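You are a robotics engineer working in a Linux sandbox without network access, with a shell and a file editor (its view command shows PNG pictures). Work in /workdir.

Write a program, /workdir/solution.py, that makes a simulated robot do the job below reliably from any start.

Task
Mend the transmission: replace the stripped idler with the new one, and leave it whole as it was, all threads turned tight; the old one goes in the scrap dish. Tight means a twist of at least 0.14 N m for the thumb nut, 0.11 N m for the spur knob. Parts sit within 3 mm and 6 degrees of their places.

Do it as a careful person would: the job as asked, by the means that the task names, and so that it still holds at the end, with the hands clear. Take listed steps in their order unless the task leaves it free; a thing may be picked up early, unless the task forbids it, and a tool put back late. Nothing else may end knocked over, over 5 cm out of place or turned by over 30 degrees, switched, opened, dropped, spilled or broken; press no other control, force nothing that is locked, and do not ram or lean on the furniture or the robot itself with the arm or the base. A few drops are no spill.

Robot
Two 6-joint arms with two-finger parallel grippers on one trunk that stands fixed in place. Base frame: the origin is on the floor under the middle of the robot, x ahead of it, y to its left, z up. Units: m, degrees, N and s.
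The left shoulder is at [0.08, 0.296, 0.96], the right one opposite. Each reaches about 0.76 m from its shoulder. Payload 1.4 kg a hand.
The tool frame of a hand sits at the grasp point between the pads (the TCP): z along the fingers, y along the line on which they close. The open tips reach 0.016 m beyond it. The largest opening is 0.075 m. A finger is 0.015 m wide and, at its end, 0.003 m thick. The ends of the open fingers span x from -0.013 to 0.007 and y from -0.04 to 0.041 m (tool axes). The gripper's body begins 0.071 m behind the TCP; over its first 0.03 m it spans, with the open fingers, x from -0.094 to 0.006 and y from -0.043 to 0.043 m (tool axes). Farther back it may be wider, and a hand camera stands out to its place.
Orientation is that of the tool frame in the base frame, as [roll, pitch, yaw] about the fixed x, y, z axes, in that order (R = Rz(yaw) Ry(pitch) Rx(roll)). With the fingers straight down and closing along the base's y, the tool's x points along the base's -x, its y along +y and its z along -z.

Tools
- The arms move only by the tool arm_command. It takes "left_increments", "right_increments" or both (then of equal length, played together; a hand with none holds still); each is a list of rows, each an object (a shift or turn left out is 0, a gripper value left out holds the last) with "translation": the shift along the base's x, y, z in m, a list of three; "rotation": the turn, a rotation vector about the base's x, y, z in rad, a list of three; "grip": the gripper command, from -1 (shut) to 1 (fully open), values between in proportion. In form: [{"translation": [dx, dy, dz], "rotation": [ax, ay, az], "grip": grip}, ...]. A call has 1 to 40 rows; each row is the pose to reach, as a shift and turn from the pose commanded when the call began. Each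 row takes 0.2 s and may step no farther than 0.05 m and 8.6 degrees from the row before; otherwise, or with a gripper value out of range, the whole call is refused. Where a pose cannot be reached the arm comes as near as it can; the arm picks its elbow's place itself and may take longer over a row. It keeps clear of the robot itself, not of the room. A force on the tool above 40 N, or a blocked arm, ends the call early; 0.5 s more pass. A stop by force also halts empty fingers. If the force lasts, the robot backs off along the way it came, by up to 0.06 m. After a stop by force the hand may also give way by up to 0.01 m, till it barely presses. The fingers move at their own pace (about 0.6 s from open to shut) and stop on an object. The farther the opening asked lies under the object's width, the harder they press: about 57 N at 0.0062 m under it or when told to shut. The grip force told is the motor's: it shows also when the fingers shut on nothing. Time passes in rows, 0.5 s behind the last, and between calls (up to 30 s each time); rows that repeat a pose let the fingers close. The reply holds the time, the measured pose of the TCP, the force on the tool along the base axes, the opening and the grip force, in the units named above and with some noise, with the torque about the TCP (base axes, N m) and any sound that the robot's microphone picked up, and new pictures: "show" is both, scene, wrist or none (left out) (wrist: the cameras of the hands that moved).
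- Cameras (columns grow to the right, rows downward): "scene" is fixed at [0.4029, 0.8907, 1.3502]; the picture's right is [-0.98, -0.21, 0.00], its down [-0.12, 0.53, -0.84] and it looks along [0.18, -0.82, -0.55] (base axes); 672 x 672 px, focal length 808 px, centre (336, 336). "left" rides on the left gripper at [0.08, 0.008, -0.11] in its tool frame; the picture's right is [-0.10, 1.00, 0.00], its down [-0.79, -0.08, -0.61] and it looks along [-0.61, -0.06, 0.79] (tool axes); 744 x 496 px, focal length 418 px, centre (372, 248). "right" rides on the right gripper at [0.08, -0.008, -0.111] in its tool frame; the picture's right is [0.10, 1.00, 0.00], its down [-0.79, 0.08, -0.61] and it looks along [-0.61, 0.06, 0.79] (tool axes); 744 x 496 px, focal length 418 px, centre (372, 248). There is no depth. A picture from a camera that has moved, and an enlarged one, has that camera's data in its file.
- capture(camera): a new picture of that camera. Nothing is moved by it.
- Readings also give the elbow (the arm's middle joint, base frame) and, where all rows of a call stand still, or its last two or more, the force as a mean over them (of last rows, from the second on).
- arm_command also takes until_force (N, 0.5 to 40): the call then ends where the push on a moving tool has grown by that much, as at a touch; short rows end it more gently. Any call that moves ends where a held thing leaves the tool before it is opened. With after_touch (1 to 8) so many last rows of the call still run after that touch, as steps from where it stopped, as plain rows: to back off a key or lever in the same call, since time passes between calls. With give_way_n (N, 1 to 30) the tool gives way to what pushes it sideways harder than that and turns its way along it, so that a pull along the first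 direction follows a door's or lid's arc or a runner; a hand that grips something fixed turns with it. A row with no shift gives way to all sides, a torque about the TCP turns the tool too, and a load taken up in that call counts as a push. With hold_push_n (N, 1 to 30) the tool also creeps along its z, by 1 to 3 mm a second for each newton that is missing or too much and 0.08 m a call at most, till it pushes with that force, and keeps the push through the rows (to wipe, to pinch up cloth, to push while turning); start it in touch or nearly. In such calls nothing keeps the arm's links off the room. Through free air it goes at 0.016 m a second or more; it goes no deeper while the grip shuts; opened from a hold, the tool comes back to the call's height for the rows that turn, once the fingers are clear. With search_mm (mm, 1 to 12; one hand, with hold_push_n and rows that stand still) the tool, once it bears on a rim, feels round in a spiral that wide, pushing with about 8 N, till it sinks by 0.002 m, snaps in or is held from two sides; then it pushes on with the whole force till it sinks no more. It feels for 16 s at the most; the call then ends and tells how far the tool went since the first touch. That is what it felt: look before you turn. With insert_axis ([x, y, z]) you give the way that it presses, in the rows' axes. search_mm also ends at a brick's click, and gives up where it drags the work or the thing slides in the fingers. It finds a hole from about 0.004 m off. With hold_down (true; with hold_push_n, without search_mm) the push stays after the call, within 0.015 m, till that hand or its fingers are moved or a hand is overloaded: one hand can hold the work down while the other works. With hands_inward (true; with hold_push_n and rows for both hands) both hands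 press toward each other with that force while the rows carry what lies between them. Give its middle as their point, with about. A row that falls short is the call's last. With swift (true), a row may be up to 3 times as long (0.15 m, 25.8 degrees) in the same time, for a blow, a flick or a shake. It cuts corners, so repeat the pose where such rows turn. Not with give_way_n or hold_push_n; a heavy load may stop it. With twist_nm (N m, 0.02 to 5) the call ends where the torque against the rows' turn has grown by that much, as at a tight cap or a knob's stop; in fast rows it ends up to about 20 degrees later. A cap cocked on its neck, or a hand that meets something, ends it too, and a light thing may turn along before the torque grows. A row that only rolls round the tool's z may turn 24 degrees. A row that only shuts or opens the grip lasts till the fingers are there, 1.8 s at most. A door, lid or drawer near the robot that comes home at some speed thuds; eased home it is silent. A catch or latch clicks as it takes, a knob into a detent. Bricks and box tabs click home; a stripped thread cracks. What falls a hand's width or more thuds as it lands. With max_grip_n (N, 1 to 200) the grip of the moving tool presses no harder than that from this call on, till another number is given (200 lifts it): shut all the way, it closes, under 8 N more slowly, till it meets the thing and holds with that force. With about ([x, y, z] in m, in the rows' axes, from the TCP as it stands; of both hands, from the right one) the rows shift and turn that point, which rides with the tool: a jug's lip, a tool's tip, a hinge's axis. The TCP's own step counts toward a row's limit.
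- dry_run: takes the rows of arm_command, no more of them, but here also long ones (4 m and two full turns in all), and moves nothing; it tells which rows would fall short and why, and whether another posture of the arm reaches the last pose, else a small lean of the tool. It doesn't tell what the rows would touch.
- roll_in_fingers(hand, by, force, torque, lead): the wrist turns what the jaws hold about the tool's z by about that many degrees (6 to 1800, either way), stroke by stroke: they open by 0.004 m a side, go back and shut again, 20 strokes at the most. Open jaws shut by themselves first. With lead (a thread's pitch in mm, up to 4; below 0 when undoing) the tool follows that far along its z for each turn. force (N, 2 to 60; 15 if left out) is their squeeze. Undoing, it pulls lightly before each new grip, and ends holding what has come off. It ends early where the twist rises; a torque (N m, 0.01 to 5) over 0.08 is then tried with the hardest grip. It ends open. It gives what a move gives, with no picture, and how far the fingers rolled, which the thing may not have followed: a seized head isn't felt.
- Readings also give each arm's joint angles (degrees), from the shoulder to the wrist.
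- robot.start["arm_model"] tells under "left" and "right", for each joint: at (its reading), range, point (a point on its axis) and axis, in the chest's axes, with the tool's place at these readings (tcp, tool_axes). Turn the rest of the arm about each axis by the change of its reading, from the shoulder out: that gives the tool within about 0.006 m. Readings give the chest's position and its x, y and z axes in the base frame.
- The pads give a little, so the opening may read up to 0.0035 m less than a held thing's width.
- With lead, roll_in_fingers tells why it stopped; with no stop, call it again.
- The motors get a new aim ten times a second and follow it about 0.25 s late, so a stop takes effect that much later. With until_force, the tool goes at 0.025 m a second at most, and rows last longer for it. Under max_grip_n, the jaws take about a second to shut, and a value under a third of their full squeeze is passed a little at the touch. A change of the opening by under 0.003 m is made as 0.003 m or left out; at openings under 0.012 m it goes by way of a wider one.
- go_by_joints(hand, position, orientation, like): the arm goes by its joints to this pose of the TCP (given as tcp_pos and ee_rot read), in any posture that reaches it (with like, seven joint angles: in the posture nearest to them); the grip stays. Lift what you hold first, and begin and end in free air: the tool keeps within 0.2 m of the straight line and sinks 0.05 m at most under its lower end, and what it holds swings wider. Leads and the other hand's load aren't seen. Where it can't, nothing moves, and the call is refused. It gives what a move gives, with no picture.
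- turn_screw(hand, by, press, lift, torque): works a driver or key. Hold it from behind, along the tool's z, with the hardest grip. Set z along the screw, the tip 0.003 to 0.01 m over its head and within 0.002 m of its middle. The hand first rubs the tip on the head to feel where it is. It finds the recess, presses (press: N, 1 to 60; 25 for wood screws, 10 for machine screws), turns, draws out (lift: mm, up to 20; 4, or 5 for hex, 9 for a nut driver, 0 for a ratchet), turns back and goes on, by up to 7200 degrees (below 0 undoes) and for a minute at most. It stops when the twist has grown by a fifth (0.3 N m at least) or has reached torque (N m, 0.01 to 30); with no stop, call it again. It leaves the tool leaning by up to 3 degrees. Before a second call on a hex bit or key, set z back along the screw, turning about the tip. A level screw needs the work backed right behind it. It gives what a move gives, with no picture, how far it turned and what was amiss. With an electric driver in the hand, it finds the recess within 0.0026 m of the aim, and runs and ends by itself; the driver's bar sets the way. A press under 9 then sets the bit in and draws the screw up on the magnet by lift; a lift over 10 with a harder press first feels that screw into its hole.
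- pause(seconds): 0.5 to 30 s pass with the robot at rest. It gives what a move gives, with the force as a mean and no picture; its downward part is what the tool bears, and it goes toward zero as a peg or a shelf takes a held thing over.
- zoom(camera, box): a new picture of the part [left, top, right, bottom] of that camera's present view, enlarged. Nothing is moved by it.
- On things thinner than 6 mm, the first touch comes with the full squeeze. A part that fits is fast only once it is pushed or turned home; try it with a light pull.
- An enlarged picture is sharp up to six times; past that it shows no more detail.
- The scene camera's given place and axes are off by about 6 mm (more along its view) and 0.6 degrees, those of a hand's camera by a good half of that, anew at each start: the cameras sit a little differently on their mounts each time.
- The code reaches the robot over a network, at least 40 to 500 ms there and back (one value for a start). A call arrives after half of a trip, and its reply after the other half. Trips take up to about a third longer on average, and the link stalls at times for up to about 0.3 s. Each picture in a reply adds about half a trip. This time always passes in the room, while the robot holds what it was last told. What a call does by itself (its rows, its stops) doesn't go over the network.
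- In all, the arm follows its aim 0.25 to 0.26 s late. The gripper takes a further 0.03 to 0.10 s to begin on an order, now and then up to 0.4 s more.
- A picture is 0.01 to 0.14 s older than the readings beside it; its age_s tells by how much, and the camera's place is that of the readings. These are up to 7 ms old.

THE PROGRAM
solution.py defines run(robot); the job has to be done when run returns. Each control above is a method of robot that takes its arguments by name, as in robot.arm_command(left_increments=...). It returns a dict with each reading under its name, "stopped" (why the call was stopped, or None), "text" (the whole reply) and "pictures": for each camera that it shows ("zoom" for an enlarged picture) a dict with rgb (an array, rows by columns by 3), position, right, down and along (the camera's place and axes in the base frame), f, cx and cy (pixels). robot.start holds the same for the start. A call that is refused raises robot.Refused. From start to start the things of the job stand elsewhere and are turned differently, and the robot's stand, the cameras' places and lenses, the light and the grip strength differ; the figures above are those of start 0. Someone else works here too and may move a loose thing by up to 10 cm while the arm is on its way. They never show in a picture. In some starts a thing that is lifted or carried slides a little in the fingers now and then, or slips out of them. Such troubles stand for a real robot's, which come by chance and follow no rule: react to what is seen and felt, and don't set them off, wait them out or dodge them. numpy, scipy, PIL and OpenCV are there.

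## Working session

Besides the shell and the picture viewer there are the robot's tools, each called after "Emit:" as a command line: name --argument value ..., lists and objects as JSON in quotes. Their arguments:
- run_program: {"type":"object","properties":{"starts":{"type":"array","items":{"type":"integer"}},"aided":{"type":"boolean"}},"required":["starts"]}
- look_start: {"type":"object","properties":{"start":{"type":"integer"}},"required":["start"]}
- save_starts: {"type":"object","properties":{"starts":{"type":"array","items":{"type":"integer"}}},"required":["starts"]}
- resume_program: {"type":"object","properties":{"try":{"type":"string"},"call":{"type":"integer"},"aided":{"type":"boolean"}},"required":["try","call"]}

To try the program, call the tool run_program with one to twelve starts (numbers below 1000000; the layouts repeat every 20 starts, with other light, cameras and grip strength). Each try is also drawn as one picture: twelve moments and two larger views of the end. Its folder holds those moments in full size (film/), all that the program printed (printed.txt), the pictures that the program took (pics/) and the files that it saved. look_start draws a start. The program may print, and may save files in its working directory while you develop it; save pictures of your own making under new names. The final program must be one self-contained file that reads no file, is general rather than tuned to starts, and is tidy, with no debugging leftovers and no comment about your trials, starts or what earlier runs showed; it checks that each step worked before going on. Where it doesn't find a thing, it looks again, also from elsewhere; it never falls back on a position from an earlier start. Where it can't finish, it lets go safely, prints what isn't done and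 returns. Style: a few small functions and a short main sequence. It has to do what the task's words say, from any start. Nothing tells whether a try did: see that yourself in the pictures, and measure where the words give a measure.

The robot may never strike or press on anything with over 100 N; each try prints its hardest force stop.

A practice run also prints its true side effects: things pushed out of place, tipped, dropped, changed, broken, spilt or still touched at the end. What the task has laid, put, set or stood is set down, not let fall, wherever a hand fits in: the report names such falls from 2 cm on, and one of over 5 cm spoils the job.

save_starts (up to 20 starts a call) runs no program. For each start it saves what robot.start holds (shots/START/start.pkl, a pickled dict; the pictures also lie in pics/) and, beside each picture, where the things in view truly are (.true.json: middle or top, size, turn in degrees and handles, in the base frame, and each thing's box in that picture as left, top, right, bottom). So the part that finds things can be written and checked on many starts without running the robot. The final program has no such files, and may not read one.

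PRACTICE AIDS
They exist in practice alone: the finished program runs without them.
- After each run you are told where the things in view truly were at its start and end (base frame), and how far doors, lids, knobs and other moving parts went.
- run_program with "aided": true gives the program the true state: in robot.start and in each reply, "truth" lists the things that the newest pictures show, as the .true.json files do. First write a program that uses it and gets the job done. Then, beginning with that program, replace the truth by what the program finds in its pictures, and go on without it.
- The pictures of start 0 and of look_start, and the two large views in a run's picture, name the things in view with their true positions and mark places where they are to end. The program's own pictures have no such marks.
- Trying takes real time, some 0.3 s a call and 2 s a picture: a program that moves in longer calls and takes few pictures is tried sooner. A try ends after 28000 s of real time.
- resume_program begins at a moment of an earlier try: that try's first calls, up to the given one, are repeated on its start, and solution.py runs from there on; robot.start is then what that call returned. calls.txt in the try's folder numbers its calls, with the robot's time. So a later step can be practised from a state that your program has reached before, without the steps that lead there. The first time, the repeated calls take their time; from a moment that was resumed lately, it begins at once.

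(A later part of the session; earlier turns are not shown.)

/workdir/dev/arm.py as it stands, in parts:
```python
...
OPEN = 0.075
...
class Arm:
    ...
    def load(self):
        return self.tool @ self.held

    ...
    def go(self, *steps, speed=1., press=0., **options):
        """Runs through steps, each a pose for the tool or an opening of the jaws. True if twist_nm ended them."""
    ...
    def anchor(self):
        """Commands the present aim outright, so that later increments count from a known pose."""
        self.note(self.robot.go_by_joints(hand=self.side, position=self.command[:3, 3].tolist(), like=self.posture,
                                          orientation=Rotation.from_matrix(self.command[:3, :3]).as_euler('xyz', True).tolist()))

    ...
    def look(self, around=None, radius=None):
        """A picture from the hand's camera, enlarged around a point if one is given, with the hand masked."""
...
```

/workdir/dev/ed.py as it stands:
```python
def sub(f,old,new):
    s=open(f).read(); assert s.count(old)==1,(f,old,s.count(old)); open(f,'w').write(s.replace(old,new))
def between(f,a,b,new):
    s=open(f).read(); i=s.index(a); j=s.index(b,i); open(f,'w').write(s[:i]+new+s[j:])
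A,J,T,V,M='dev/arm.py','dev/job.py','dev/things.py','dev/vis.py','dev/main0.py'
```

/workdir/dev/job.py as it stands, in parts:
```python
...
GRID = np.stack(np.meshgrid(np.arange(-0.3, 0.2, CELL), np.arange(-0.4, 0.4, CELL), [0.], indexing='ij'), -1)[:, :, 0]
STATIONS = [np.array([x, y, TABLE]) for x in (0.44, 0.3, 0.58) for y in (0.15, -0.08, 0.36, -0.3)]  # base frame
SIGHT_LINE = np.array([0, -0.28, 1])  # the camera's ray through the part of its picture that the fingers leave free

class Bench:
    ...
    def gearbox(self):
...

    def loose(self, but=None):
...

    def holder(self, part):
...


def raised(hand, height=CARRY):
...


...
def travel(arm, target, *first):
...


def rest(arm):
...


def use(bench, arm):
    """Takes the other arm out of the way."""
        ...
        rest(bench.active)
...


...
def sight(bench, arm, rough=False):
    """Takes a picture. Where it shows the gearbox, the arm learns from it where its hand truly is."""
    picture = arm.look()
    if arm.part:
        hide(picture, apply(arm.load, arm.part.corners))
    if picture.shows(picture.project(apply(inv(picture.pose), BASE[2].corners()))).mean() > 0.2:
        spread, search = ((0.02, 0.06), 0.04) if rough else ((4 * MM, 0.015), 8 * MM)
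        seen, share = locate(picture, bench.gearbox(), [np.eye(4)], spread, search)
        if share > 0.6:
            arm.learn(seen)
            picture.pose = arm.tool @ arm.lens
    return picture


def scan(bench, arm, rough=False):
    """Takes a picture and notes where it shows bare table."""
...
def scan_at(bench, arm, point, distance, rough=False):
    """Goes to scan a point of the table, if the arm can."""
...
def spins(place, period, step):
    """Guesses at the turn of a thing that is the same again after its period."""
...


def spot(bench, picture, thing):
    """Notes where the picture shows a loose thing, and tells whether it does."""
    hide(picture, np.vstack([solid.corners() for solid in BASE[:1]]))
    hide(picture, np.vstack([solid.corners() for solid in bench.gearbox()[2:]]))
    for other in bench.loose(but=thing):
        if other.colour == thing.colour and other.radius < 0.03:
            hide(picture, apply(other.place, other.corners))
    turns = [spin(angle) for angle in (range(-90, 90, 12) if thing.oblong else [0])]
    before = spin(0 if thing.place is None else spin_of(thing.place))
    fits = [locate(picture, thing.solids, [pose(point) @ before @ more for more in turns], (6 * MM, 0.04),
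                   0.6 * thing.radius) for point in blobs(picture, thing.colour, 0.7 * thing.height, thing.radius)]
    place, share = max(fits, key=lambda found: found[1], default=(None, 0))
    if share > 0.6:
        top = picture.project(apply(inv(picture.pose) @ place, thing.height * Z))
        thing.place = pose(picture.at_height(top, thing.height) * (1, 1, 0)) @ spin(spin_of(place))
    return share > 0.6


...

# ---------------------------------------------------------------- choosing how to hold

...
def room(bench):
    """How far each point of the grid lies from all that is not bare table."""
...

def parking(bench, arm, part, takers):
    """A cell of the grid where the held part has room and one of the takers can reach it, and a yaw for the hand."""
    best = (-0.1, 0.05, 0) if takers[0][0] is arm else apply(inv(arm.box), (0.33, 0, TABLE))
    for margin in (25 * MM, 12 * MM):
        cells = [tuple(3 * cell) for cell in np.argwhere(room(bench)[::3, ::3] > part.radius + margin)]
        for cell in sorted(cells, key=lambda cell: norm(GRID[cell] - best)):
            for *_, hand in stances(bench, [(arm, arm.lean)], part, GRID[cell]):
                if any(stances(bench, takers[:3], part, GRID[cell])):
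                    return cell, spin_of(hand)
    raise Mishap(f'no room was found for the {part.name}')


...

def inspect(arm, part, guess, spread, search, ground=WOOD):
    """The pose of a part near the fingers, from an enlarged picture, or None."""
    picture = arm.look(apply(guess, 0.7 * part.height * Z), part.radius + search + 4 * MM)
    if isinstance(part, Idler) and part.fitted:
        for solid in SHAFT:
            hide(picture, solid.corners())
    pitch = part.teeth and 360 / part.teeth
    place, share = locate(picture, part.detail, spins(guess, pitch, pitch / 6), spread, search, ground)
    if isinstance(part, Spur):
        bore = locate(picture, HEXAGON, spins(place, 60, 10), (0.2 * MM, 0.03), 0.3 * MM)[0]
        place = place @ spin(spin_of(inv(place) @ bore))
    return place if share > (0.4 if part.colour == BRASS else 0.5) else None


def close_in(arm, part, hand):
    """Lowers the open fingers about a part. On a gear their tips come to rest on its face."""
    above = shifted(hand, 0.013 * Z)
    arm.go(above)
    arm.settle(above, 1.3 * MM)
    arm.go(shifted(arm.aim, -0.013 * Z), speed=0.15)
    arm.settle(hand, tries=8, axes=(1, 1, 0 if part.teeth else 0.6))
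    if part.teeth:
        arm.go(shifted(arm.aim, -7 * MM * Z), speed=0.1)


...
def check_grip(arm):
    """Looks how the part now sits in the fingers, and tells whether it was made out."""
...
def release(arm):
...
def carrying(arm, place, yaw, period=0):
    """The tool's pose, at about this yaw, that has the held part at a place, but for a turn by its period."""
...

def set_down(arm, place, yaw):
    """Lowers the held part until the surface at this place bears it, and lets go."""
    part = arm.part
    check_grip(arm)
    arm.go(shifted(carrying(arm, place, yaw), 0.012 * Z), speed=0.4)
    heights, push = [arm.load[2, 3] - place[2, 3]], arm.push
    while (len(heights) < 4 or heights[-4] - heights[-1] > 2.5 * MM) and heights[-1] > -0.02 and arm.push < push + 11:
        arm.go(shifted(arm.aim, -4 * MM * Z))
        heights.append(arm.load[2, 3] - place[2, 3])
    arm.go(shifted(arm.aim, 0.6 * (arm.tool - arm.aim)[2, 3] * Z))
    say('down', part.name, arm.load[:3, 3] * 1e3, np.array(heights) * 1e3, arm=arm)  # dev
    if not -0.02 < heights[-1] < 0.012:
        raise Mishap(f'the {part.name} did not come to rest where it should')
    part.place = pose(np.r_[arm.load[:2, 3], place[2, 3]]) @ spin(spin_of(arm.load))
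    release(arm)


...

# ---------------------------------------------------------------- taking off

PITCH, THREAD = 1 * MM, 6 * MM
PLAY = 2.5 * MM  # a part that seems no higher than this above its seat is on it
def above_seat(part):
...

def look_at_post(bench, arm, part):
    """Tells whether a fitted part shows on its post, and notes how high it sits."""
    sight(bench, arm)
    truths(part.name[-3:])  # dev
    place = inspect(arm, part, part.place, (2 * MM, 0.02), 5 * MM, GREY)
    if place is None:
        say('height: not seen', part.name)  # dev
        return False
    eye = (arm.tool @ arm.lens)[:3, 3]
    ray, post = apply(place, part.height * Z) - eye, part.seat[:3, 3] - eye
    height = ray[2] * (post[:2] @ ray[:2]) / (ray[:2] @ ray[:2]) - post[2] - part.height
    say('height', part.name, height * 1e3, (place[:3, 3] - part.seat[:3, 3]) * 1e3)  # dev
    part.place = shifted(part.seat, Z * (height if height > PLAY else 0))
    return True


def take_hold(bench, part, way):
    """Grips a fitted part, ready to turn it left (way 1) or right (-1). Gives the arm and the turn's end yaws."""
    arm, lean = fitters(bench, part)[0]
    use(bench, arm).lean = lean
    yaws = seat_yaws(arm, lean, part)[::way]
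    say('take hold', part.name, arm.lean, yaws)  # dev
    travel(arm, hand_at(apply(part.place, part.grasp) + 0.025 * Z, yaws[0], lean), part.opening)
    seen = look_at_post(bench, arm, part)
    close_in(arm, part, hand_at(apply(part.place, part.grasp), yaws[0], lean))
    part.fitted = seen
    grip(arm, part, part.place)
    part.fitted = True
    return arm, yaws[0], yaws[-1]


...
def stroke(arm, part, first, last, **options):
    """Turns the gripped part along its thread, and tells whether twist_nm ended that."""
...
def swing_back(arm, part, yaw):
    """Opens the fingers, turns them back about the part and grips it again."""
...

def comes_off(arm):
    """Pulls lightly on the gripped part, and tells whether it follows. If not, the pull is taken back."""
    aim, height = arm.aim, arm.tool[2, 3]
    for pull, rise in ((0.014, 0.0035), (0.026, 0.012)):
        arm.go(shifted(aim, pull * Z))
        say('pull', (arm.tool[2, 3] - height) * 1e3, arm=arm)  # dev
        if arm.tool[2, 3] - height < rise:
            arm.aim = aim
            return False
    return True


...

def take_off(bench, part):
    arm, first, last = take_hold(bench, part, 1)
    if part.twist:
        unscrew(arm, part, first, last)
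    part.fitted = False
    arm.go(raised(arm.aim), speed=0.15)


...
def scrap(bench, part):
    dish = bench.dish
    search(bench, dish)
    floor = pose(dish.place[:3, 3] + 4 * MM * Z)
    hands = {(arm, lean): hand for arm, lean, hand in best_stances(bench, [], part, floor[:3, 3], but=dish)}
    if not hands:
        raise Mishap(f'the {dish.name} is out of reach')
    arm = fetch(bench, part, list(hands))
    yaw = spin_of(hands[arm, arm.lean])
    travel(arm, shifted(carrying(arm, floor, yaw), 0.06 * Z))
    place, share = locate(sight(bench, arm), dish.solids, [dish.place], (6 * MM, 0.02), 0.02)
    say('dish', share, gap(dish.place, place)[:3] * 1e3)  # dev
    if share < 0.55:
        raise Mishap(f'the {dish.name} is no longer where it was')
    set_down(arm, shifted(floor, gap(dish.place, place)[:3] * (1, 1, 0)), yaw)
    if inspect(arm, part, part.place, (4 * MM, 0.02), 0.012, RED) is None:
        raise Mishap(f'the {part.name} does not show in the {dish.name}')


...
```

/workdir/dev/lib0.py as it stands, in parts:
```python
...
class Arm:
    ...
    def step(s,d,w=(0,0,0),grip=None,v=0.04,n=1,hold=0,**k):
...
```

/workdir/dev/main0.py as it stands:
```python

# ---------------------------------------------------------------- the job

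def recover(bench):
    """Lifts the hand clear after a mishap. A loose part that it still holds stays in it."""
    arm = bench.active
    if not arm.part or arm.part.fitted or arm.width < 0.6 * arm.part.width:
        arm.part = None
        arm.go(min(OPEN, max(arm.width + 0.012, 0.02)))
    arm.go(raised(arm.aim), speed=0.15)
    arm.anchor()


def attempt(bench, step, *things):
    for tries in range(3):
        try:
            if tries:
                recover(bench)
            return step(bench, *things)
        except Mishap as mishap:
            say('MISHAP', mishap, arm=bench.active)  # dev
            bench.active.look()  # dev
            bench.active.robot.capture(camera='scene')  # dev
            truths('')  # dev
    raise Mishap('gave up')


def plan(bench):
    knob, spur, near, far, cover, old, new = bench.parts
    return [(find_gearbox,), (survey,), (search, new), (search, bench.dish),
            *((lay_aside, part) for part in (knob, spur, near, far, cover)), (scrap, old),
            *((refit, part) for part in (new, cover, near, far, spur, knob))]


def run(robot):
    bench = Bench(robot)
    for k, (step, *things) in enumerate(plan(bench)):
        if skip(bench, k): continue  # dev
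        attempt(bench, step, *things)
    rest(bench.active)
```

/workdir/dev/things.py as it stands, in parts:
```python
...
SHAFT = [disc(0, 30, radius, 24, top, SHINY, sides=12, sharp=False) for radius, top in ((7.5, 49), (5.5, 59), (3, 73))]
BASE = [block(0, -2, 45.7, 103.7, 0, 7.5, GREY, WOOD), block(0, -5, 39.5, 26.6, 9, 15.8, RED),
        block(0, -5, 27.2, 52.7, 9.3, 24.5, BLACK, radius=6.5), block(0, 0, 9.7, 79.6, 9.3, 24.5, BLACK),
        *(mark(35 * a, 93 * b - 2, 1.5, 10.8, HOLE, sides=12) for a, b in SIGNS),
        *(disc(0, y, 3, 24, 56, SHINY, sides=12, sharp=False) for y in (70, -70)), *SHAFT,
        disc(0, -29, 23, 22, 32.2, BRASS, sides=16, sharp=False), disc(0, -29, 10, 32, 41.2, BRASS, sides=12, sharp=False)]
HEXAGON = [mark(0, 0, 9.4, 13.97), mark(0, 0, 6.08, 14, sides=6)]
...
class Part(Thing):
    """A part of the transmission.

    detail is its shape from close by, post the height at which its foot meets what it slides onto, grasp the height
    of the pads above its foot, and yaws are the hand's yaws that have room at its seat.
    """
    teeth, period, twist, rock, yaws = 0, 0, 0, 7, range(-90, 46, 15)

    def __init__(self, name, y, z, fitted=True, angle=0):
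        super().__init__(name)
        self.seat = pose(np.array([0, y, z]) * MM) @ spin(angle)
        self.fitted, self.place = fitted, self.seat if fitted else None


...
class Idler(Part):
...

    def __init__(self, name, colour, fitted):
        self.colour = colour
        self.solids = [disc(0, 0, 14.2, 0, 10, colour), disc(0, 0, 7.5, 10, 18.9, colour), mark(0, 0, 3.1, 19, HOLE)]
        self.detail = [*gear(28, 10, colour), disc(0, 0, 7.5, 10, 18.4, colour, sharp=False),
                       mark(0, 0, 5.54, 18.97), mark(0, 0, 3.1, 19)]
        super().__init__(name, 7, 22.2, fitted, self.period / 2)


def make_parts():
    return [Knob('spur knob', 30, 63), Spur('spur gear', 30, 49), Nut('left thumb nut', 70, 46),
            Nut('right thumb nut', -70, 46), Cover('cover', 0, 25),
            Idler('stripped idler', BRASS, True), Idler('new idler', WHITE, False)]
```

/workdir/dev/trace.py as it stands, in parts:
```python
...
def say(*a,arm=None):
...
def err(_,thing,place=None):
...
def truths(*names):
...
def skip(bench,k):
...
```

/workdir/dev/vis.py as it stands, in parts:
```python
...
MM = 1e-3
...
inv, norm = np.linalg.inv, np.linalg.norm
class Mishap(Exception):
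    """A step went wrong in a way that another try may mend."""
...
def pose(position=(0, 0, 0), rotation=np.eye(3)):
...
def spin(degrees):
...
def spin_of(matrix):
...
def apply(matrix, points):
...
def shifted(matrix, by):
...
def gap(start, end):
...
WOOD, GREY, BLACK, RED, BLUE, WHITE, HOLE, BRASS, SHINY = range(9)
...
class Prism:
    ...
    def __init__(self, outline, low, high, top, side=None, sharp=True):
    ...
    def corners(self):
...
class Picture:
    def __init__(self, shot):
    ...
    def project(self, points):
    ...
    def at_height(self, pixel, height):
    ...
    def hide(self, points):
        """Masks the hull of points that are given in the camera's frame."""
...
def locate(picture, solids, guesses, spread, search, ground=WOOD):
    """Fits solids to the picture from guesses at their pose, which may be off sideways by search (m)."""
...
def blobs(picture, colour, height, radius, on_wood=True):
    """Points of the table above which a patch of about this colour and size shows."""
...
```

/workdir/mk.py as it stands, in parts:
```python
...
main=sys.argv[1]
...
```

View /tmp/m1.png

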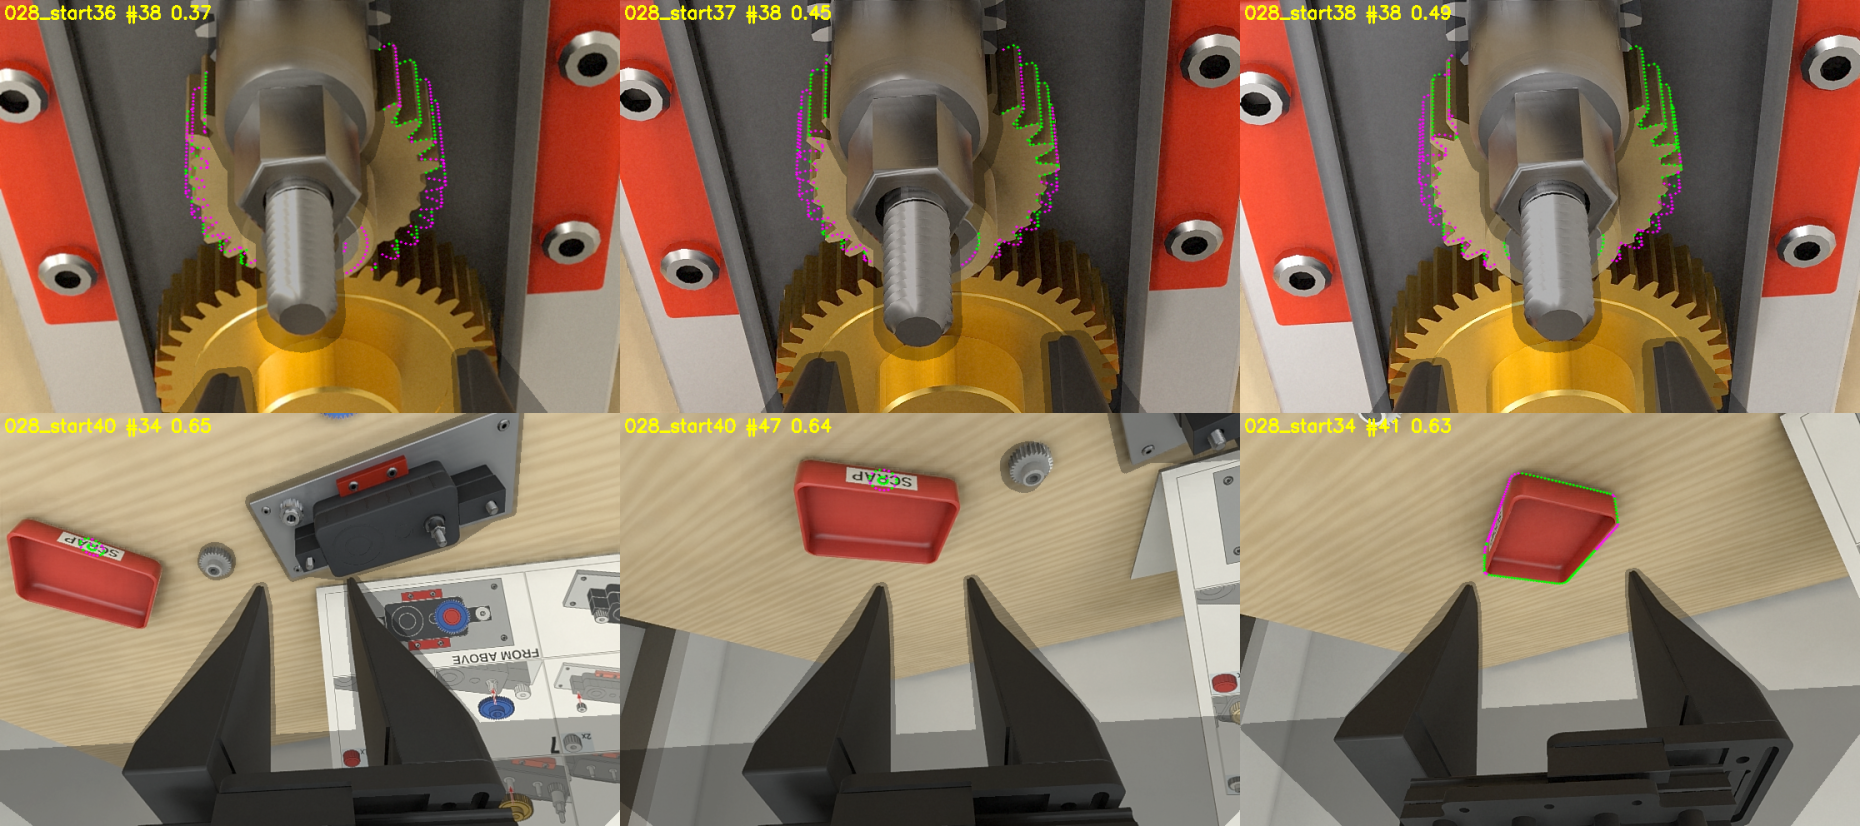

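```bash
cd /workdir && python3 - <<'E'
import sys; sys.path.insert(0,'dev')
from ed import *
# ---- looking
sub(J,'''        hide(picture, apply(arm.load, arm.part.corners))
    if picture.shows''','''        hide(picture, apply(arm.load, [corner + side for corner in arm.part.corners for side in MARGIN]))
    if picture.shows''')
sub(J,"SIGHT_LINE = ","MARGIN = 6 * MM * np.vstack([np.eye(3), -np.eye(3)])\nSIGHT_LINE = ")
s=open(J).read(); i=s.index("def inspect("); j=s.index("def close_in("); s=s[:i]+s[j:]; open(J,'w').write(s)
between(J,"def spot(","# ---------------------------------------------------------------- choosing",'''def inspect(arm, part, guess, spread, search, ground=WOOD, hidden=()):
    """The pose of a part from an enlarged picture, or None."""
    picture = arm.look(apply(guess, 0.7 * part.height * Z), part.radius + search + 4 * MM)
    for solid in hidden:
        hide(picture, solid.corners())
    pitch = part.teeth and 360 / part.teeth
    place, share = locate(picture, part.detail, spins(guess, pitch, pitch / 6), spread, search, ground)
    if share < part.likeness:
        return None
    if isinstance(part, Spur):
        bore = locate(picture, HEXAGON, spins(place, 60, 10), (0.2 * MM, 0.03), 0.3 * MM)[0]
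        place = place @ spin(spin_of(inv(place) @ bore))
    return place


def spot(bench, arm, picture, thing):
    """Notes where the picture shows a loose thing, and tells whether it does."""
    hide(picture, BASE[0].corners())
    hide(picture, np.vstack([solid.corners() for solid in bench.gearbox()[2:]]))
    for other in bench.loose(but=thing):
        if other.colour == thing.colour and other.radius < 0.03:
            hide(picture, apply(other.place, other.corners))
    turns = [spin(angle) for angle in (range(-90, 90, 12) if thing.oblong else [0])]
    before = spin(0 if thing.place is None else spin_of(thing.place))
    fits = [locate(picture, thing.solids, [pose(point) @ before @ more for more in turns], (6 * MM, 0.04),
                   0.6 * thing.radius) for point in blobs(picture, thing.colour, 0.7 * thing.height, thing.radius)]
    for place, share in sorted(fits, key=lambda found: -found[1]):
        if share > 0.55 and (thing.oblong or inspect(arm, thing, place, (6 * MM, 0.04), 4 * MM) is not None):
            top = picture.project(apply(inv(picture.pose) @ place, thing.height * Z))
            thing.place = pose(picture.at_height(top, thing.height) * (1, 1, 0)) @ spin(spin_of(place))
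            return True
    return False


def tour(bench, start):
    """A point of the table and then all stations, the nearest to it first."""
    stations = [apply(inv(bench.left.box), station) * (1, 1, 0) for station in STATIONS]
    return sorted([start, *stations], key=lambda point: norm(point - start))


def search(bench, thing):
    """Looks for a loose thing where it was last, then from station to station."""
    last = np.array([-0.05, -0.15, 0]) if thing.place is None else thing.place[:3, 3] * (1, 1, 0)
    for point in tour(bench, last):
        for arm in sorted(bench.arms, key=lambda arm: arm is not bench.active):
            picture = scan_at(bench, arm, point, 0.33)
            if picture and spot(bench, arm, picture, thing):
                say('found', thing.name, thing.place[:3, 3] * 1e3, spin_of(thing.place), err(bench, thing))  # dev
                return
            if picture:
                break
    raise Mishap(f'the {thing.name} was not found')


''')
sub(T,"    teeth, period, twist, rock, yaws = 0, 0, 0, 7,","    likeness, teeth, period, twist, rock, yaws = 0.5, 0, 0, 0, 7,")
sub(T,'''    def __init__(self, name, colour, fitted):
        self.colour = colour
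''','''    def __init__(self, name, colour, fitted, likeness):
        self.colour, self.likeness = colour, likeness
''')
sub(T,"Idler('stripped idler', BRASS, True), Idler('new idler', WHITE, False)","Idler('stripped idler', BRASS, True, 0.35), Idler('new idler', WHITE, False, 0.5)")
# ---- parking
sub(J,"""    raise Mishap(f'no room was found for the {part.name}')
""","""    return None, None
""")
between(J,"def set_down(","# ---------------------------------------------------------------- taking off",'''def hover(bench, arm, place, yaw):
    """Brings the held part above a place, and gives a picture from there."""
    travel(arm, shifted(carrying(arm, place, yaw), 0.06 * Z))
    check_grip(arm)
    return scan(bench, arm)


def set_down(arm, place, yaw):
    """Lowers the held part until the surface at this place bears it, and lets go."""
    part = arm.part
    arm.go(shifted(carrying(arm, place, yaw), 0.012 * Z), speed=0.4)
    heights, push = [arm.load[2, 3] - place[2, 3]], arm.push
    while (len(heights) < 4 or heights[-4] - heights[-1] > 2.5 * MM) and heights[-1] > -0.02 and arm.push < push + 11:
        arm.go(shifted(arm.aim, -4 * MM * Z), speed=0.07)
        heights.append(arm.load[2, 3] - place[2, 3])
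    arm.go(shifted(arm.aim, 0.6 * (arm.tool - arm.aim)[2, 3] * Z))
    say('down', part.name, arm.load[:3, 3] * 1e3, np.array(heights) * 1e3, arm=arm)  # dev
    if not -0.02 < heights[-1] < 0.012:
        raise Mishap(f'the {part.name} did not come to rest where it should')
    part.place = pose(np.r_[arm.load[:2, 3], place[2, 3]]) @ spin(spin_of(arm.load))
    release(arm)


def park(bench, part, takers):
    """Sets the held part on the table, at a place that a last look shows to be bare."""
    arm = use(bench, bench.holder(part))
    for station in tour(bench, np.array([-0.1, 0.2, 0])):
        cell, yaw = parking(bench, arm, part, takers)
        if cell is None:
            scan_at(bench, arm, station, 0.33)
            continue
        hover(bench, arm, pose(GRID[cell]), yaw)
        say('park', part.name, GRID[cell] * 1e3, yaw, room(bench)[cell] * 1e3)  # dev
        if room(bench)[cell] > part.radius + 8 * MM:
            return set_down(arm, pose(GRID[cell]), yaw)
    raise Mishap(f'no room was found for the {part.name}')


''')
sub(J,'''    travel(arm, shifted(carrying(arm, floor, yaw), 0.06 * Z))
    place, share = locate(sight(bench, arm), dish.solids''','''    place, share = locate(hover(bench, arm, floor, yaw), dish.solids''')
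# ---- posts
between(J,"def look_at_post(","def take_hold(",'''def look_at_post(bench, arm, part):
    """Tells whether a fitted part shows on its post, and notes how high it sits."""
    sight(bench, arm)
    truths(part.name[-3:])  # dev
    for guess in (part.place, *(shifted(part.seat, rise * MM * Z) for rise in (0, 7, 14, 21))):
        place = inspect(arm, part, guess, (2 * MM, 0.02), 5 * MM, GREY, SHAFT if isinstance(part, Idler) else ())
        if place is not None and norm(gap(part.seat, place)[:2]) < 5 * MM:
            eye = (arm.tool @ arm.lens)[:3, 3]
            ray, post = apply(place, part.height * Z) - eye, part.seat[:3, 3] - eye
            height = ray[2] * (post[:2] @ ray[:2]) / (ray[:2] @ ray[:2]) - post[2] - part.height
            say('height', part.name, height * 1e3, (place[:3, 3] - part.seat[:3, 3]) * 1e3)  # dev
            part.place = shifted(part.seat, Z * (height if height > PLAY else 0))
            return True
    say('height: not seen', part.name)  # dev
    return False


''')
between(J,"def comes_off(","def take_off(",'''def comes_off(arm, part):
    """Pulls lightly on the gripped part, and tells whether it follows. If not, it is pressed back."""
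    aim = arm.aim
    arm.go(shifted(aim, 8 * MM * Z), press=-6, speed=0.3)
    say('pull', (arm.load - part.place)[2, 3] * 1e3, arm=arm)  # dev
    if (arm.load - part.place)[2, 3] < 7 * MM:
        arm.go(aim, press=4, speed=0.3)
        say('back', (arm.load - part.place)[2, 3] * 1e3, arm=arm)  # dev
    return (arm.load - part.place)[2, 3] > 3 * MM


def unscrew(arm, part, first, last):
    for _ in range(int(2 * THREAD / PITCH * 360 / (last - first))):
        stroke(arm, part, first, last, press=2)
        if above_seat(part) > THREAD - 0.01 * MM and comes_off(arm, part):
            return
        swing_back(arm, part, first)
    raise Mishap(f'the {part.name} does not come off')


''')
open('dev/main.py','w').write('''

# ---------------------------------------------------------------- the job

def recover(bench):
    """Lifts the hand clear after a mishap. A loose part that it still holds stays in it."""
    arm, part = bench.active, bench.active.part
    if part and not part.fitted and arm.width < 0.6 * part.width:
        part.fitted = norm(gap(part.seat, arm.load)[:2]) < 0.03
        below = pose(arm.load[:3, 3] * (1, 1, 0)) @ spin(spin_of(arm.load))
        part.place, arm.part = shifted(part.seat, 2 * PLAY * Z) if part.fitted else below, None
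    if not arm.part or part.fitted:
        arm.part = None
        arm.go(np.clip(arm.width + 0.012, 0.02, OPEN))
    arm.go(raised(arm.aim), speed=0.15)
    arm.anchor()


def attempt(bench, step, *things, tries=5):
    """Runs a step, anew after each mishap, and tells whether it worked."""
    for again in range(tries):
        try:
            if again:
                recover(bench)
            step(bench, *things)
            return True
        except (Mishap, bench.left.robot.Refused) as mishap:
            print(f'Trouble: {mishap}')
            say('MISHAP', mishap, arm=bench.active)  # dev
            bench.active.look()  # dev
            bench.active.robot.capture(camera='scene')  # dev
            truths('')  # dev
    return False


def withdraw(bench):
    """Sets down what is still held, and takes the hands clear."""
    arm = bench.active
    if arm.part:
        park(bench, arm.part, [(arm, arm.lean)])
    rest(arm)


def plan(bench):
    knob, spur, left_nut, right_nut, cover, old, new = bench.parts
    return [('find the gearbox', find_gearbox), ('look over the table', survey),
            *((f'find the {thing.name}', search, thing) for thing in (new, bench.dish)),
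            *((f'take off the {part.name}', lay_aside, part) for part in (knob, spur, left_nut, right_nut, cover)),
            (f'scrap the {old.name}', scrap, old),
            *((f'fit the {part.name}', refit, part) for part in (new, cover, left_nut, right_nut, spur, knob))]


def run(robot):
    bench = Bench(robot)
    steps = plan(bench)
    for done, (_, step, *things) in enumerate(steps):
        if skip(bench, done): continue  # dev
        if not attempt(bench, step, *things):
            print('Not done:', ', '.join(name for name, *_ in steps[done:]))
            print('FAILED at step', done)  # dev
            attempt(bench, recover, tries=1)
            break
    attempt(bench, withdraw)
''')
E
python3 mk.py main.py
```

```text
(no output)
```

Emit:
run_program --starts '[40,41,52,44,45,46,48,49,50,51,53,54]' --aided true

```text
start 40: the program ran to its end; ended at 2262 s after 982 calls; force stops 0; side effects: none; picture: runs/029_start40/film.png
truly, at the start (base frame, m): idler middle [0.559, 0.036, 0.749], turned 127.0 degrees; transmission cover middle [0.56, 0.202, 0.775], turned -90.0 degrees; spur gear middle [0.56, 0.232, 0.796], turned -90.0 degrees; thumb nut middle [0.56, 0.272, 0.793], turned -90.0 degrees; thumb nut middle [0.56, 0.132, 0.793], turned -90.0 degrees; spur knob middle [0.56, 0.232, 0.81], turned -90.0 degrees; gear scrap top [0.528, -0.086, 0.744], turned -138.0 degrees; scrap dish middle [0.528, -0.086, 0.752], turned -138.0 degrees
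truly, at the end (base frame, m): transmission cover middle [0.56, 0.202, 0.775], turned -90.0 degrees; spur gear middle [0.56, 0.232, 0.796], turned -89.0 degrees; thumb nut middle [0.56, 0.272, 0.793], turned -57.0 degrees; thumb nut middle [0.56, 0.132, 0.793], turned -86.0 degrees; spur knob middle [0.56, 0.232, 0.81], turned -28.0 degrees; stripped idler middle [0.533, -0.084, 0.753], turned -48.0 degrees; gear scrap top [0.529, -0.085, 0.744], turned -138.0 degrees

start 41: the program ran to its end; ended at 1597 s after 804 calls; force stops 0; side effects: none; picture: runs/029_start41/film.png
truly, at the start (base frame, m): idler middle [0.286, 0.04, 0.749], turned -134.0 degrees; transmission cover middle [0.41, 0.102, 0.775], turned -90.0 degrees; spur gear middle [0.41, 0.132, 0.796], turned -90.0 degrees; thumb nut middle [0.41, 0.172, 0.793], turned -90.0 degrees; thumb nut middle [0.41, 0.032, 0.793], turned -90.0 degrees; spur knob middle [0.41, 0.132, 0.81], turned -90.0 degrees; gear scrap top [0.442, -0.207, 0.744], turned -76.0 degrees; scrap dish middle [0.442, -0.207, 0.752], turned -76.0 degrees
truly, at the end (base frame, m): transmission cover middle [0.409, 0.102, 0.775], turned -90.0 degrees; spur gear middle [0.409, 0.132, 0.796], turned -89.0 degrees; thumb nut middle [0.41, 0.172, 0.793], turned -61.0 degrees; thumb nut middle [0.41, 0.032, 0.793], turned 176.0 degrees; spur knob middle [0.41, 0.132, 0.81], turned -143.0 degrees; stripped idler middle [0.446, -0.206, 0.753], turned -49.0 degrees; gear scrap top [0.442, -0.207, 0.744], turned -76.0 degrees; scrap dish middle [0.442, -0.207, 0.752], turned -76.0 degrees

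start 52: the program ran to its end; ended at 1679 s after 771 calls; force stops 0; side effects: none; picture: runs/029_start52/film.png
truly, at the start (base frame, m): idler middle [0.247, 0.083, 0.749], turned -60.0 degrees; transmission cover middle [0.41, 0.202, 0.775], turned -90.0 degrees; spur gear middle [0.41, 0.232, 0.796], turned -90.0 degrees; thumb nut middle [0.41, 0.272, 0.793], turned -90.0 degrees; thumb nut middle [0.41, 0.132, 0.793], turned -90.0 degrees; spur knob middle [0.41, 0.232, 0.81], turned -90.0 degrees; gear scrap top [0.389, -0.059, 0.744], turned -88.0 degrees; scrap dish middle [0.389, -0.059, 0.752], turned -88.0 degrees
truly, at the end (base frame, m): transmission cover middle [0.41, 0.202, 0.775], turned -90.0 degrees; spur gear middle [0.41, 0.232, 0.796], turned -29.0 degrees; thumb nut middle [0.41, 0.272, 0.793], turned -40.0 degrees; thumb nut middle [0.41, 0.132, 0.793], turned 180.0 degrees; spur knob middle [0.41, 0.232, 0.81], turned -9.0 degrees; stripped idler middle [0.393, -0.064, 0.753], turned -35.0 degrees; gear scrap top [0.389, -0.059, 0.744], turned -88.0 degrees
[385] text: left hand out of reach, approached as far as the arm can: row 7 (row 7: joint 6 at its end (1 is a
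[385] MISHAP the left arm fell short | l t807 pads [-35.1  48.2 107.5] lag [0. 0. 0.] 0.0 F [ 0.6 -0.1 -1.1] T

start 44: the program ran to its end; ended at 1508 s after 754 calls; force stops 0; side effects: none; picture: runs/029_start44/film.png
truly, at the start (base frame, m): idler middle [0.442, -0.056, 0.749], turned 21.0 degrees; transmission cover middle [0.41, 0.102, 0.775], turned -90.0 degrees; spur gear middle [0.41, 0.132, 0.796], turned -90.0 degrees; thumb nut middle [0.41, 0.172, 0.793], turned -90.0 degrees; thumb nut middle [0.41, 0.032, 0.793], turned -90.0 degrees; spur knob middle [0.41, 0.132, 0.81], turned -90.0 degrees; gear scrap top [0.579, -0.105, 0.744], turned -120.0 degrees; leaflet middle [0.68, 0.211, 0.873], turned -84.0 degrees; scrap dish middle [0.579, -0.105, 0.752], turned -120.0 degrees
truly, at the end (base frame, m): transmission cover middle [0.41, 0.102, 0.775], turned -90.0 degrees; spur gear middle [0.411, 0.132, 0.796], turned -89.0 degrees; thumb nut middle [0.41, 0.172, 0.793], turned 178.0 degrees; thumb nut middle [0.41, 0.032, 0.793], turned -164.0 degrees; spur knob middle [0.41, 0.132, 0.81], turned -143.0 degrees; stripped idler middle [0.588, -0.105, 0.753], turned -46.0 degrees; gear scrap top [0.579, -0.105, 0.744], turned -120.0 degrees

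start 45: the program ran to its end; ended at 1758 s after 745 calls; force stops 0; side effects: none; picture: runs/029_start45/film.png
truly, at the start (base frame, m): idler middle [0.53, 0.12, 0.749], turned -153.0 degrees; transmission cover middle [0.46, 0.252, 0.775], turned -90.0 degrees; spur gear middle [0.46, 0.282, 0.796], turned -90.0 degrees; thumb nut middle [0.46, 0.322, 0.793], turned -90.0 degrees; thumb nut middle [0.46, 0.182, 0.793], turned -90.0 degrees; spur knob middle [0.46, 0.282, 0.81], turned -90.0 degrees; gear scrap top [0.54, -0.082, 0.744], turned -63.0 degrees; scrap dish middle [0.54, -0.082, 0.752], turned -63.0 degrees
truly, at the end (base frame, m): transmission cover middle [0.461, 0.251, 0.775], turned -90.0 degrees; spur gear middle [0.46, 0.282, 0.796], turned -88.0 degrees; thumb nut middle [0.46, 0.322, 0.793], turned -35.0 degrees; thumb nut middle [0.46, 0.182, 0.793], turned -169.0 degrees; spur knob middle [0.46, 0.282, 0.81], turned -148.0 degrees; stripped idler middle [0.548, -0.081, 0.753], turned -78.0 degrees; gear scrap top [0.54, -0.082, 0.744], turned -63.0 degrees

start 46: the program ran to its end; ended at 1607 s after 726 calls; force stops 0; side effects: none; picture: runs/029_start46/film.png
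truly, at the start (base frame, m): idler middle [0.305, -0.042, 0.749], turned -52.0 degrees; transmission cover middle [0.41, 0.102, 0.775], turned -90.0 degrees; spur gear middle [0.41, 0.132, 0.796], turned -90.0 degrees; thumb nut middle [0.41, 0.172, 0.793], turned -90.0 degrees; thumb nut middle [0.41, 0.032, 0.793], turned -90.0 degrees; spur knob middle [0.41, 0.132, 0.81], turned -90.0 degrees; gear scrap top [0.469, -0.237, 0.744], turned -57.0 degrees; scrap dish middle [0.469, -0.237, 0.752], turned -57.0 degrees; leaflet middle [0.615, 0.226, 0.873], turned -88.0 degrees
truly, at the end (base frame, m): transmission cover middle [0.411, 0.103, 0.775], turned -90.0 degrees; spur gear middle [0.41, 0.133, 0.796], turned -88.0 degrees; thumb nut middle [0.41, 0.172, 0.793], turned -35.0 degrees; thumb nut middle [0.41, 0.032, 0.793], turned -177.0 degrees; spur knob middle [0.41, 0.132, 0.81], turned -143.0 degrees; stripped idler middle [0.473, -0.241, 0.753], turned -66.0 degrees; gear scrap top [0.47, -0.237, 0.744], turned -57.0 degrees; scrap dish middle [0.47, -0.237, 0.752], turned -57.0 degrees; leaflet middle [0.615, 0.226, 0.873], turned -88.0 degrees

start 48: the program ran to its end; ended at 1861 s after 796 calls; force stops 1, the hardest at 40 N; side effects: none; picture: runs/029_start48/film.png
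truly, at the start (base frame, m): idler middle [0.283, 0.011, 0.749], turned 175.0 degrees; transmission cover middle [0.41, 0.202, 0.775], turned -90.0 degrees; spur gear middle [0.41, 0.232, 0.796], turned -90.0 degrees; thumb nut middle [0.41, 0.272, 0.793], turned -90.0 degrees; thumb nut middle [0.41, 0.132, 0.793], turned -90.0 degrees; spur knob middle [0.41, 0.232, 0.81], turned -90.0 degrees; gear scrap top [0.4, 0.007, 0.744], turned -24.0 degrees; scrap dish middle [0.4, 0.007, 0.752], turned -24.0 degrees; leaflet middle [0.627, 0.219, 0.873], turned -85.0 degrees
truly, at the end (base frame, m): transmission cover middle [0.411, 0.203, 0.775], turned -90.0 degrees; spur gear middle [0.41, 0.232, 0.796], turned -89.0 degrees; thumb nut middle [0.41, 0.272, 0.793], turned -176.0 degrees; thumb nut middle [0.41, 0.132, 0.793], turned 109.0 degrees; spur knob middle [0.41, 0.232, 0.81], turned -10.0 degrees; stripped idler middle [0.404, 0.003, 0.753], turned -33.0 degrees; gear scrap top [0.401, 0.006, 0.744], turned -24.0 degrees; leaflet middle [0.627, 0.219, 0.873], turned -85.0 degrees
[660] MISHAP the left arm stopped in row 1 (left hand): the force on the tool passed its limit at 40 N (the re

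start 49: the program ran to its end; ended at 1555 s after 732 calls; force stops 0; side effects: none; picture: runs/029_start49/film.png
truly, at the start (base frame, m): idler middle [0.394, 0.073, 0.749], turned -170.0 degrees; transmission cover middle [0.41, 0.202, 0.775], turned -90.0 degrees; spur gear middle [0.41, 0.232, 0.796], turned -90.0 degrees; thumb nut middle [0.41, 0.272, 0.793], turned -90.0 degrees; thumb nut middle [0.41, 0.132, 0.793], turned -90.0 degrees; spur knob middle [0.41, 0.232, 0.81], turned -90.0 degrees; gear scrap top [0.357, -0.076, 0.744], turned 175.0 degrees; scrap dish middle [0.357, -0.076, 0.752], turned 175.0 degrees; leaflet middle [0.653, 0.194, 0.873], turned -89.0 degrees
truly, at the end (base frame, m): transmission cover middle [0.41, 0.202, 0.775], turned -90.0 degrees; spur gear middle [0.41, 0.233, 0.796], turned -88.0 degrees; thumb nut middle [0.41, 0.272, 0.793], turned -53.0 degrees; thumb nut middle [0.41, 0.132, 0.793], turned 175.0 degrees; spur knob middle [0.41, 0.232, 0.81], turned -13.0 degrees; stripped idler middle [0.366, -0.079, 0.753], turned -33.0 degrees; gear scrap top [0.357, -0.076, 0.744], turned 175.0 degrees; scrap dish middle [0.357, -0.076, 0.752], turned 175.0 degrees

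start 50: the program ran to its end; ended at 1740 s after 889 calls; force stops 0; side effects: none; picture: runs/029_start50/film.png
truly, at the start (base frame, m): idler middle [0.545, -0.096, 0.749], turned -59.0 degrees; transmission cover middle [0.51, 0.052, 0.775], turned -90.0 degrees; spur gear middle [0.51, 0.082, 0.796], turned -90.0 degrees; thumb nut middle [0.51, 0.122, 0.793], turned -90.0 degrees; thumb nut middle [0.51, -0.018, 0.793], turned -90.0 degrees; spur knob middle [0.51, 0.082, 0.81], turned -90.0 degrees; gear scrap top [0.534, -0.265, 0.744], turned -66.0 degrees; scrap dish middle [0.534, -0.265, 0.752], turned -66.0 degrees
truly, at the end (base frame, m): transmission cover middle [0.511, 0.052, 0.775], turned -90.0 degrees; spur gear middle [0.51, 0.082, 0.796], turned -88.0 degrees; thumb nut middle [0.51, 0.122, 0.793], turned -38.0 degrees; thumb nut middle [0.51, -0.018, 0.793], turned -125.0 degrees; spur knob middle [0.51, 0.082, 0.81], turned -147.0 degrees; stripped idler middle [0.537, -0.266, 0.753], turned -62.0 degrees; gear scrap top [0.534, -0.265, 0.744], turned -66.0 degrees; scrap dish middle [0.534, -0.265, 0.752], turned -66.0 degrees
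[422] MISHAP? not made out in hand new idler
[424] MISHAP? not made out in hand new idler
[435] MISHAP the new idler did not sit well in the fingers | l t829 pads [-160.7   96.1   41.7] lag [-2.   2.7

start 51: the program ran to its end; ended at 1840 s after 903 calls; force stops 0; side effects: none; picture: runs/029_start51/film.png
truly, at the start (base frame, m): idler middle [0.611, -0.004, 0.749], turned -132.0 degrees; transmission cover middle [0.56, 0.152, 0.775], turned -90.0 degrees; spur gear middle [0.56, 0.182, 0.796], turned -90.0 degrees; thumb nut middle [0.56, 0.222, 0.793], turned -90.0 degrees; thumb nut middle [0.56, 0.082, 0.793], turned -90.0 degrees; spur knob middle [0.56, 0.182, 0.81], turned -90.0 degrees; gear scrap top [0.502, -0.125, 0.744], turned -103.0 degrees; scrap dish middle [0.502, -0.125, 0.752], turned -103.0 degrees
truly, at the end (base frame, m): transmission cover middle [0.561, 0.152, 0.775], turned -90.0 degrees; spur gear middle [0.56, 0.182, 0.796], turned -88.0 degrees; thumb nut middle [0.56, 0.222, 0.793], turned -38.0 degrees; thumb nut middle [0.56, 0.082, 0.793], turned -116.0 degrees; spur knob middle [0.56, 0.182, 0.81], turned -37.0 degrees; stripped idler middle [0.506, -0.124, 0.753], turned -49.0 degrees; gear scrap top [0.502, -0.125, 0.744], turned -103.0 degrees; scrap dish middle [0.502, -0.125, 0.752], turned -103.0 degrees

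start 53: the program ran to its end; ended at 2031 s after 897 calls; force stops 0; side effects: none; picture: runs/029_start53/film.png
truly, at the start (base frame, m): idler middle [0.301, 0.028, 0.749], turned -29.0 degrees; transmission cover middle [0.51, 0.052, 0.775], turned -90.0 degrees; spur gear middle [0.51, 0.082, 0.796], turned -90.0 degrees; thumb nut middle [0.51, 0.122, 0.793], turned -90.0 degrees; thumb nut middle [0.51, -0.018, 0.793], turned -90.0 degrees; spur knob middle [0.51, 0.082, 0.81], turned -90.0 degrees; gear scrap top [0.392, -0.148, 0.744], turned -89.0 degrees; scrap dish middle [0.392, -0.148, 0.752], turned -89.0 degrees; leaflet middle [0.709, 0.022, 0.873], turned -78.0 degrees
truly, at the end (base frame, m): transmission cover middle [0.51, 0.052, 0.775], turned -90.0 degrees; spur gear middle [0.51, 0.082, 0.796], turned -88.0 degrees; thumb nut middle [0.51, 0.122, 0.793], turned -34.0 degrees; thumb nut middle [0.51, -0.018, 0.793], turned -125.0 degrees; spur knob middle [0.51, 0.082, 0.81], turned -10.0 degrees; stripped idler middle [0.395, -0.148, 0.753], turned -48.0 degrees; gear scrap top [0.392, -0.148, 0.744], turned -89.0 degrees; scrap dish middle [0.392, -0.148, 0.752], turned -89.0 degrees
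[400] MISHAP the scrap dish is no longer where it was | r t906 pads [-115.2 -198.1   83.4] lag [0.1 2.3 1.9] 0

start 54: the program ran to its end; ended at 1819 s after 835 calls; force stops 0; side effects: none; picture: runs/029_start54/film.png
truly, at the start (base frame, m): idler middle [0.486, -0.082, 0.749], turned -120.0 degrees; transmission cover middle [0.51, 0.202, 0.775], turned -90.0 degrees; spur gear middle [0.51, 0.232, 0.796], turned -90.0 degrees; thumb nut middle [0.51, 0.272, 0.793], turned -90.0 degrees; thumb nut middle [0.51, 0.132, 0.793], turned -90.0 degrees; spur knob middle [0.51, 0.232, 0.81], turned -90.0 degrees; gear scrap top [0.647, -0.078, 0.744], turned -55.0 degrees; scrap dish middle [0.647, -0.078, 0.752], turned -55.0 degrees
truly, at the end (base frame, m): transmission cover middle [0.51, 0.202, 0.775], turned -90.0 degrees; spur gear middle [0.51, 0.232, 0.796], turned -88.0 degrees; thumb nut middle [0.51, 0.272, 0.793], turned -37.0 degrees; thumb nut middle [0.51, 0.132, 0.793], turned -165.0 degrees; spur knob middle [0.51, 0.232, 0.81], turned -146.0 degrees; stripped idler middle [0.653, -0.075, 0.753], turned -49.0 degrees; gear scrap top [0.647, -0.078, 0.744], turned -55.0 degrees
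```

```bash
cd /workdir; ls; ls dev; wc -l dev/vis.py dev/things.py dev/arm.py dev/job.py dev/main.py; cat mk.py
```

```text
__pycache__
bak
dev
kin.py
mk.py
mk.sh
mont.py
old
pics
runs
shots
solution.py
start0
arm.py
armerr.py
ba.py
dbg.py
e1.py
e2.py
e3.py
e4.py
e5.py
e6.py
e7.py
ed.py
f1.py
f2.py
f3.py
f4.py
fing.py
fitmodel.py
g1.py
g2.py
g3.py
g4.py
g5.py
g6.py
g7.py
g8.py
g9.py
h1.py
h2.py
h3.py
h4.py
h5.py
h6.py
job.py
lagan.py
lib0.py
main.py
main0.py
model.py
parts0.py
pfit.py
pio.py
things.py
trace.py
vis.py
x1.py
x10.py
x11.py
x2.py
x3.py
x4.py
x5.py
x6.py
x7.py
x8.py
x9.py
  305 dev/vis.py
   84 dev/things.py
  191 dev/arm.py
  594 dev/job.py
   63 dev/main.py
 1237 total
"""mk.py main.py [run call]: builds solution.py for development; mk.py final: the tidy one"""
import sys,pickle,glob,base64,zlib,py_compile
R=lambda f:open(f'/workdir/dev/{f}').read()
main=sys.argv[1]
body=''.join(R(f) for f in ('vis.py','things.py','arm.py','job.py'))
if main=='final':
    s=''.join(l for l in (body+R('main.py')).splitlines(True) if not l.rstrip().endswith('# dev'))
else:
    s=body+''.join(R(f) for f in main.split(','))+R('trace.py')
    if len(sys.argv)>2:
        marks=pickle.load(open(glob.glob(f'/workdir/runs/{sys.argv[2]}*/trace.pkl')[0],'rb'))[2]
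        m=[m for m in marks if m[1]==int(sys.argv[3])][-1]; print(m[:3])
        s+=f'RESUME=pickle.loads(zlib.decompress(base64.b64decode({base64.b64encode(zlib.compress(m[3]))!r})))\n'
open('/workdir/solution.py','w').write(s); py_compile.compile('/workdir/solution.py',doraise=True)
```

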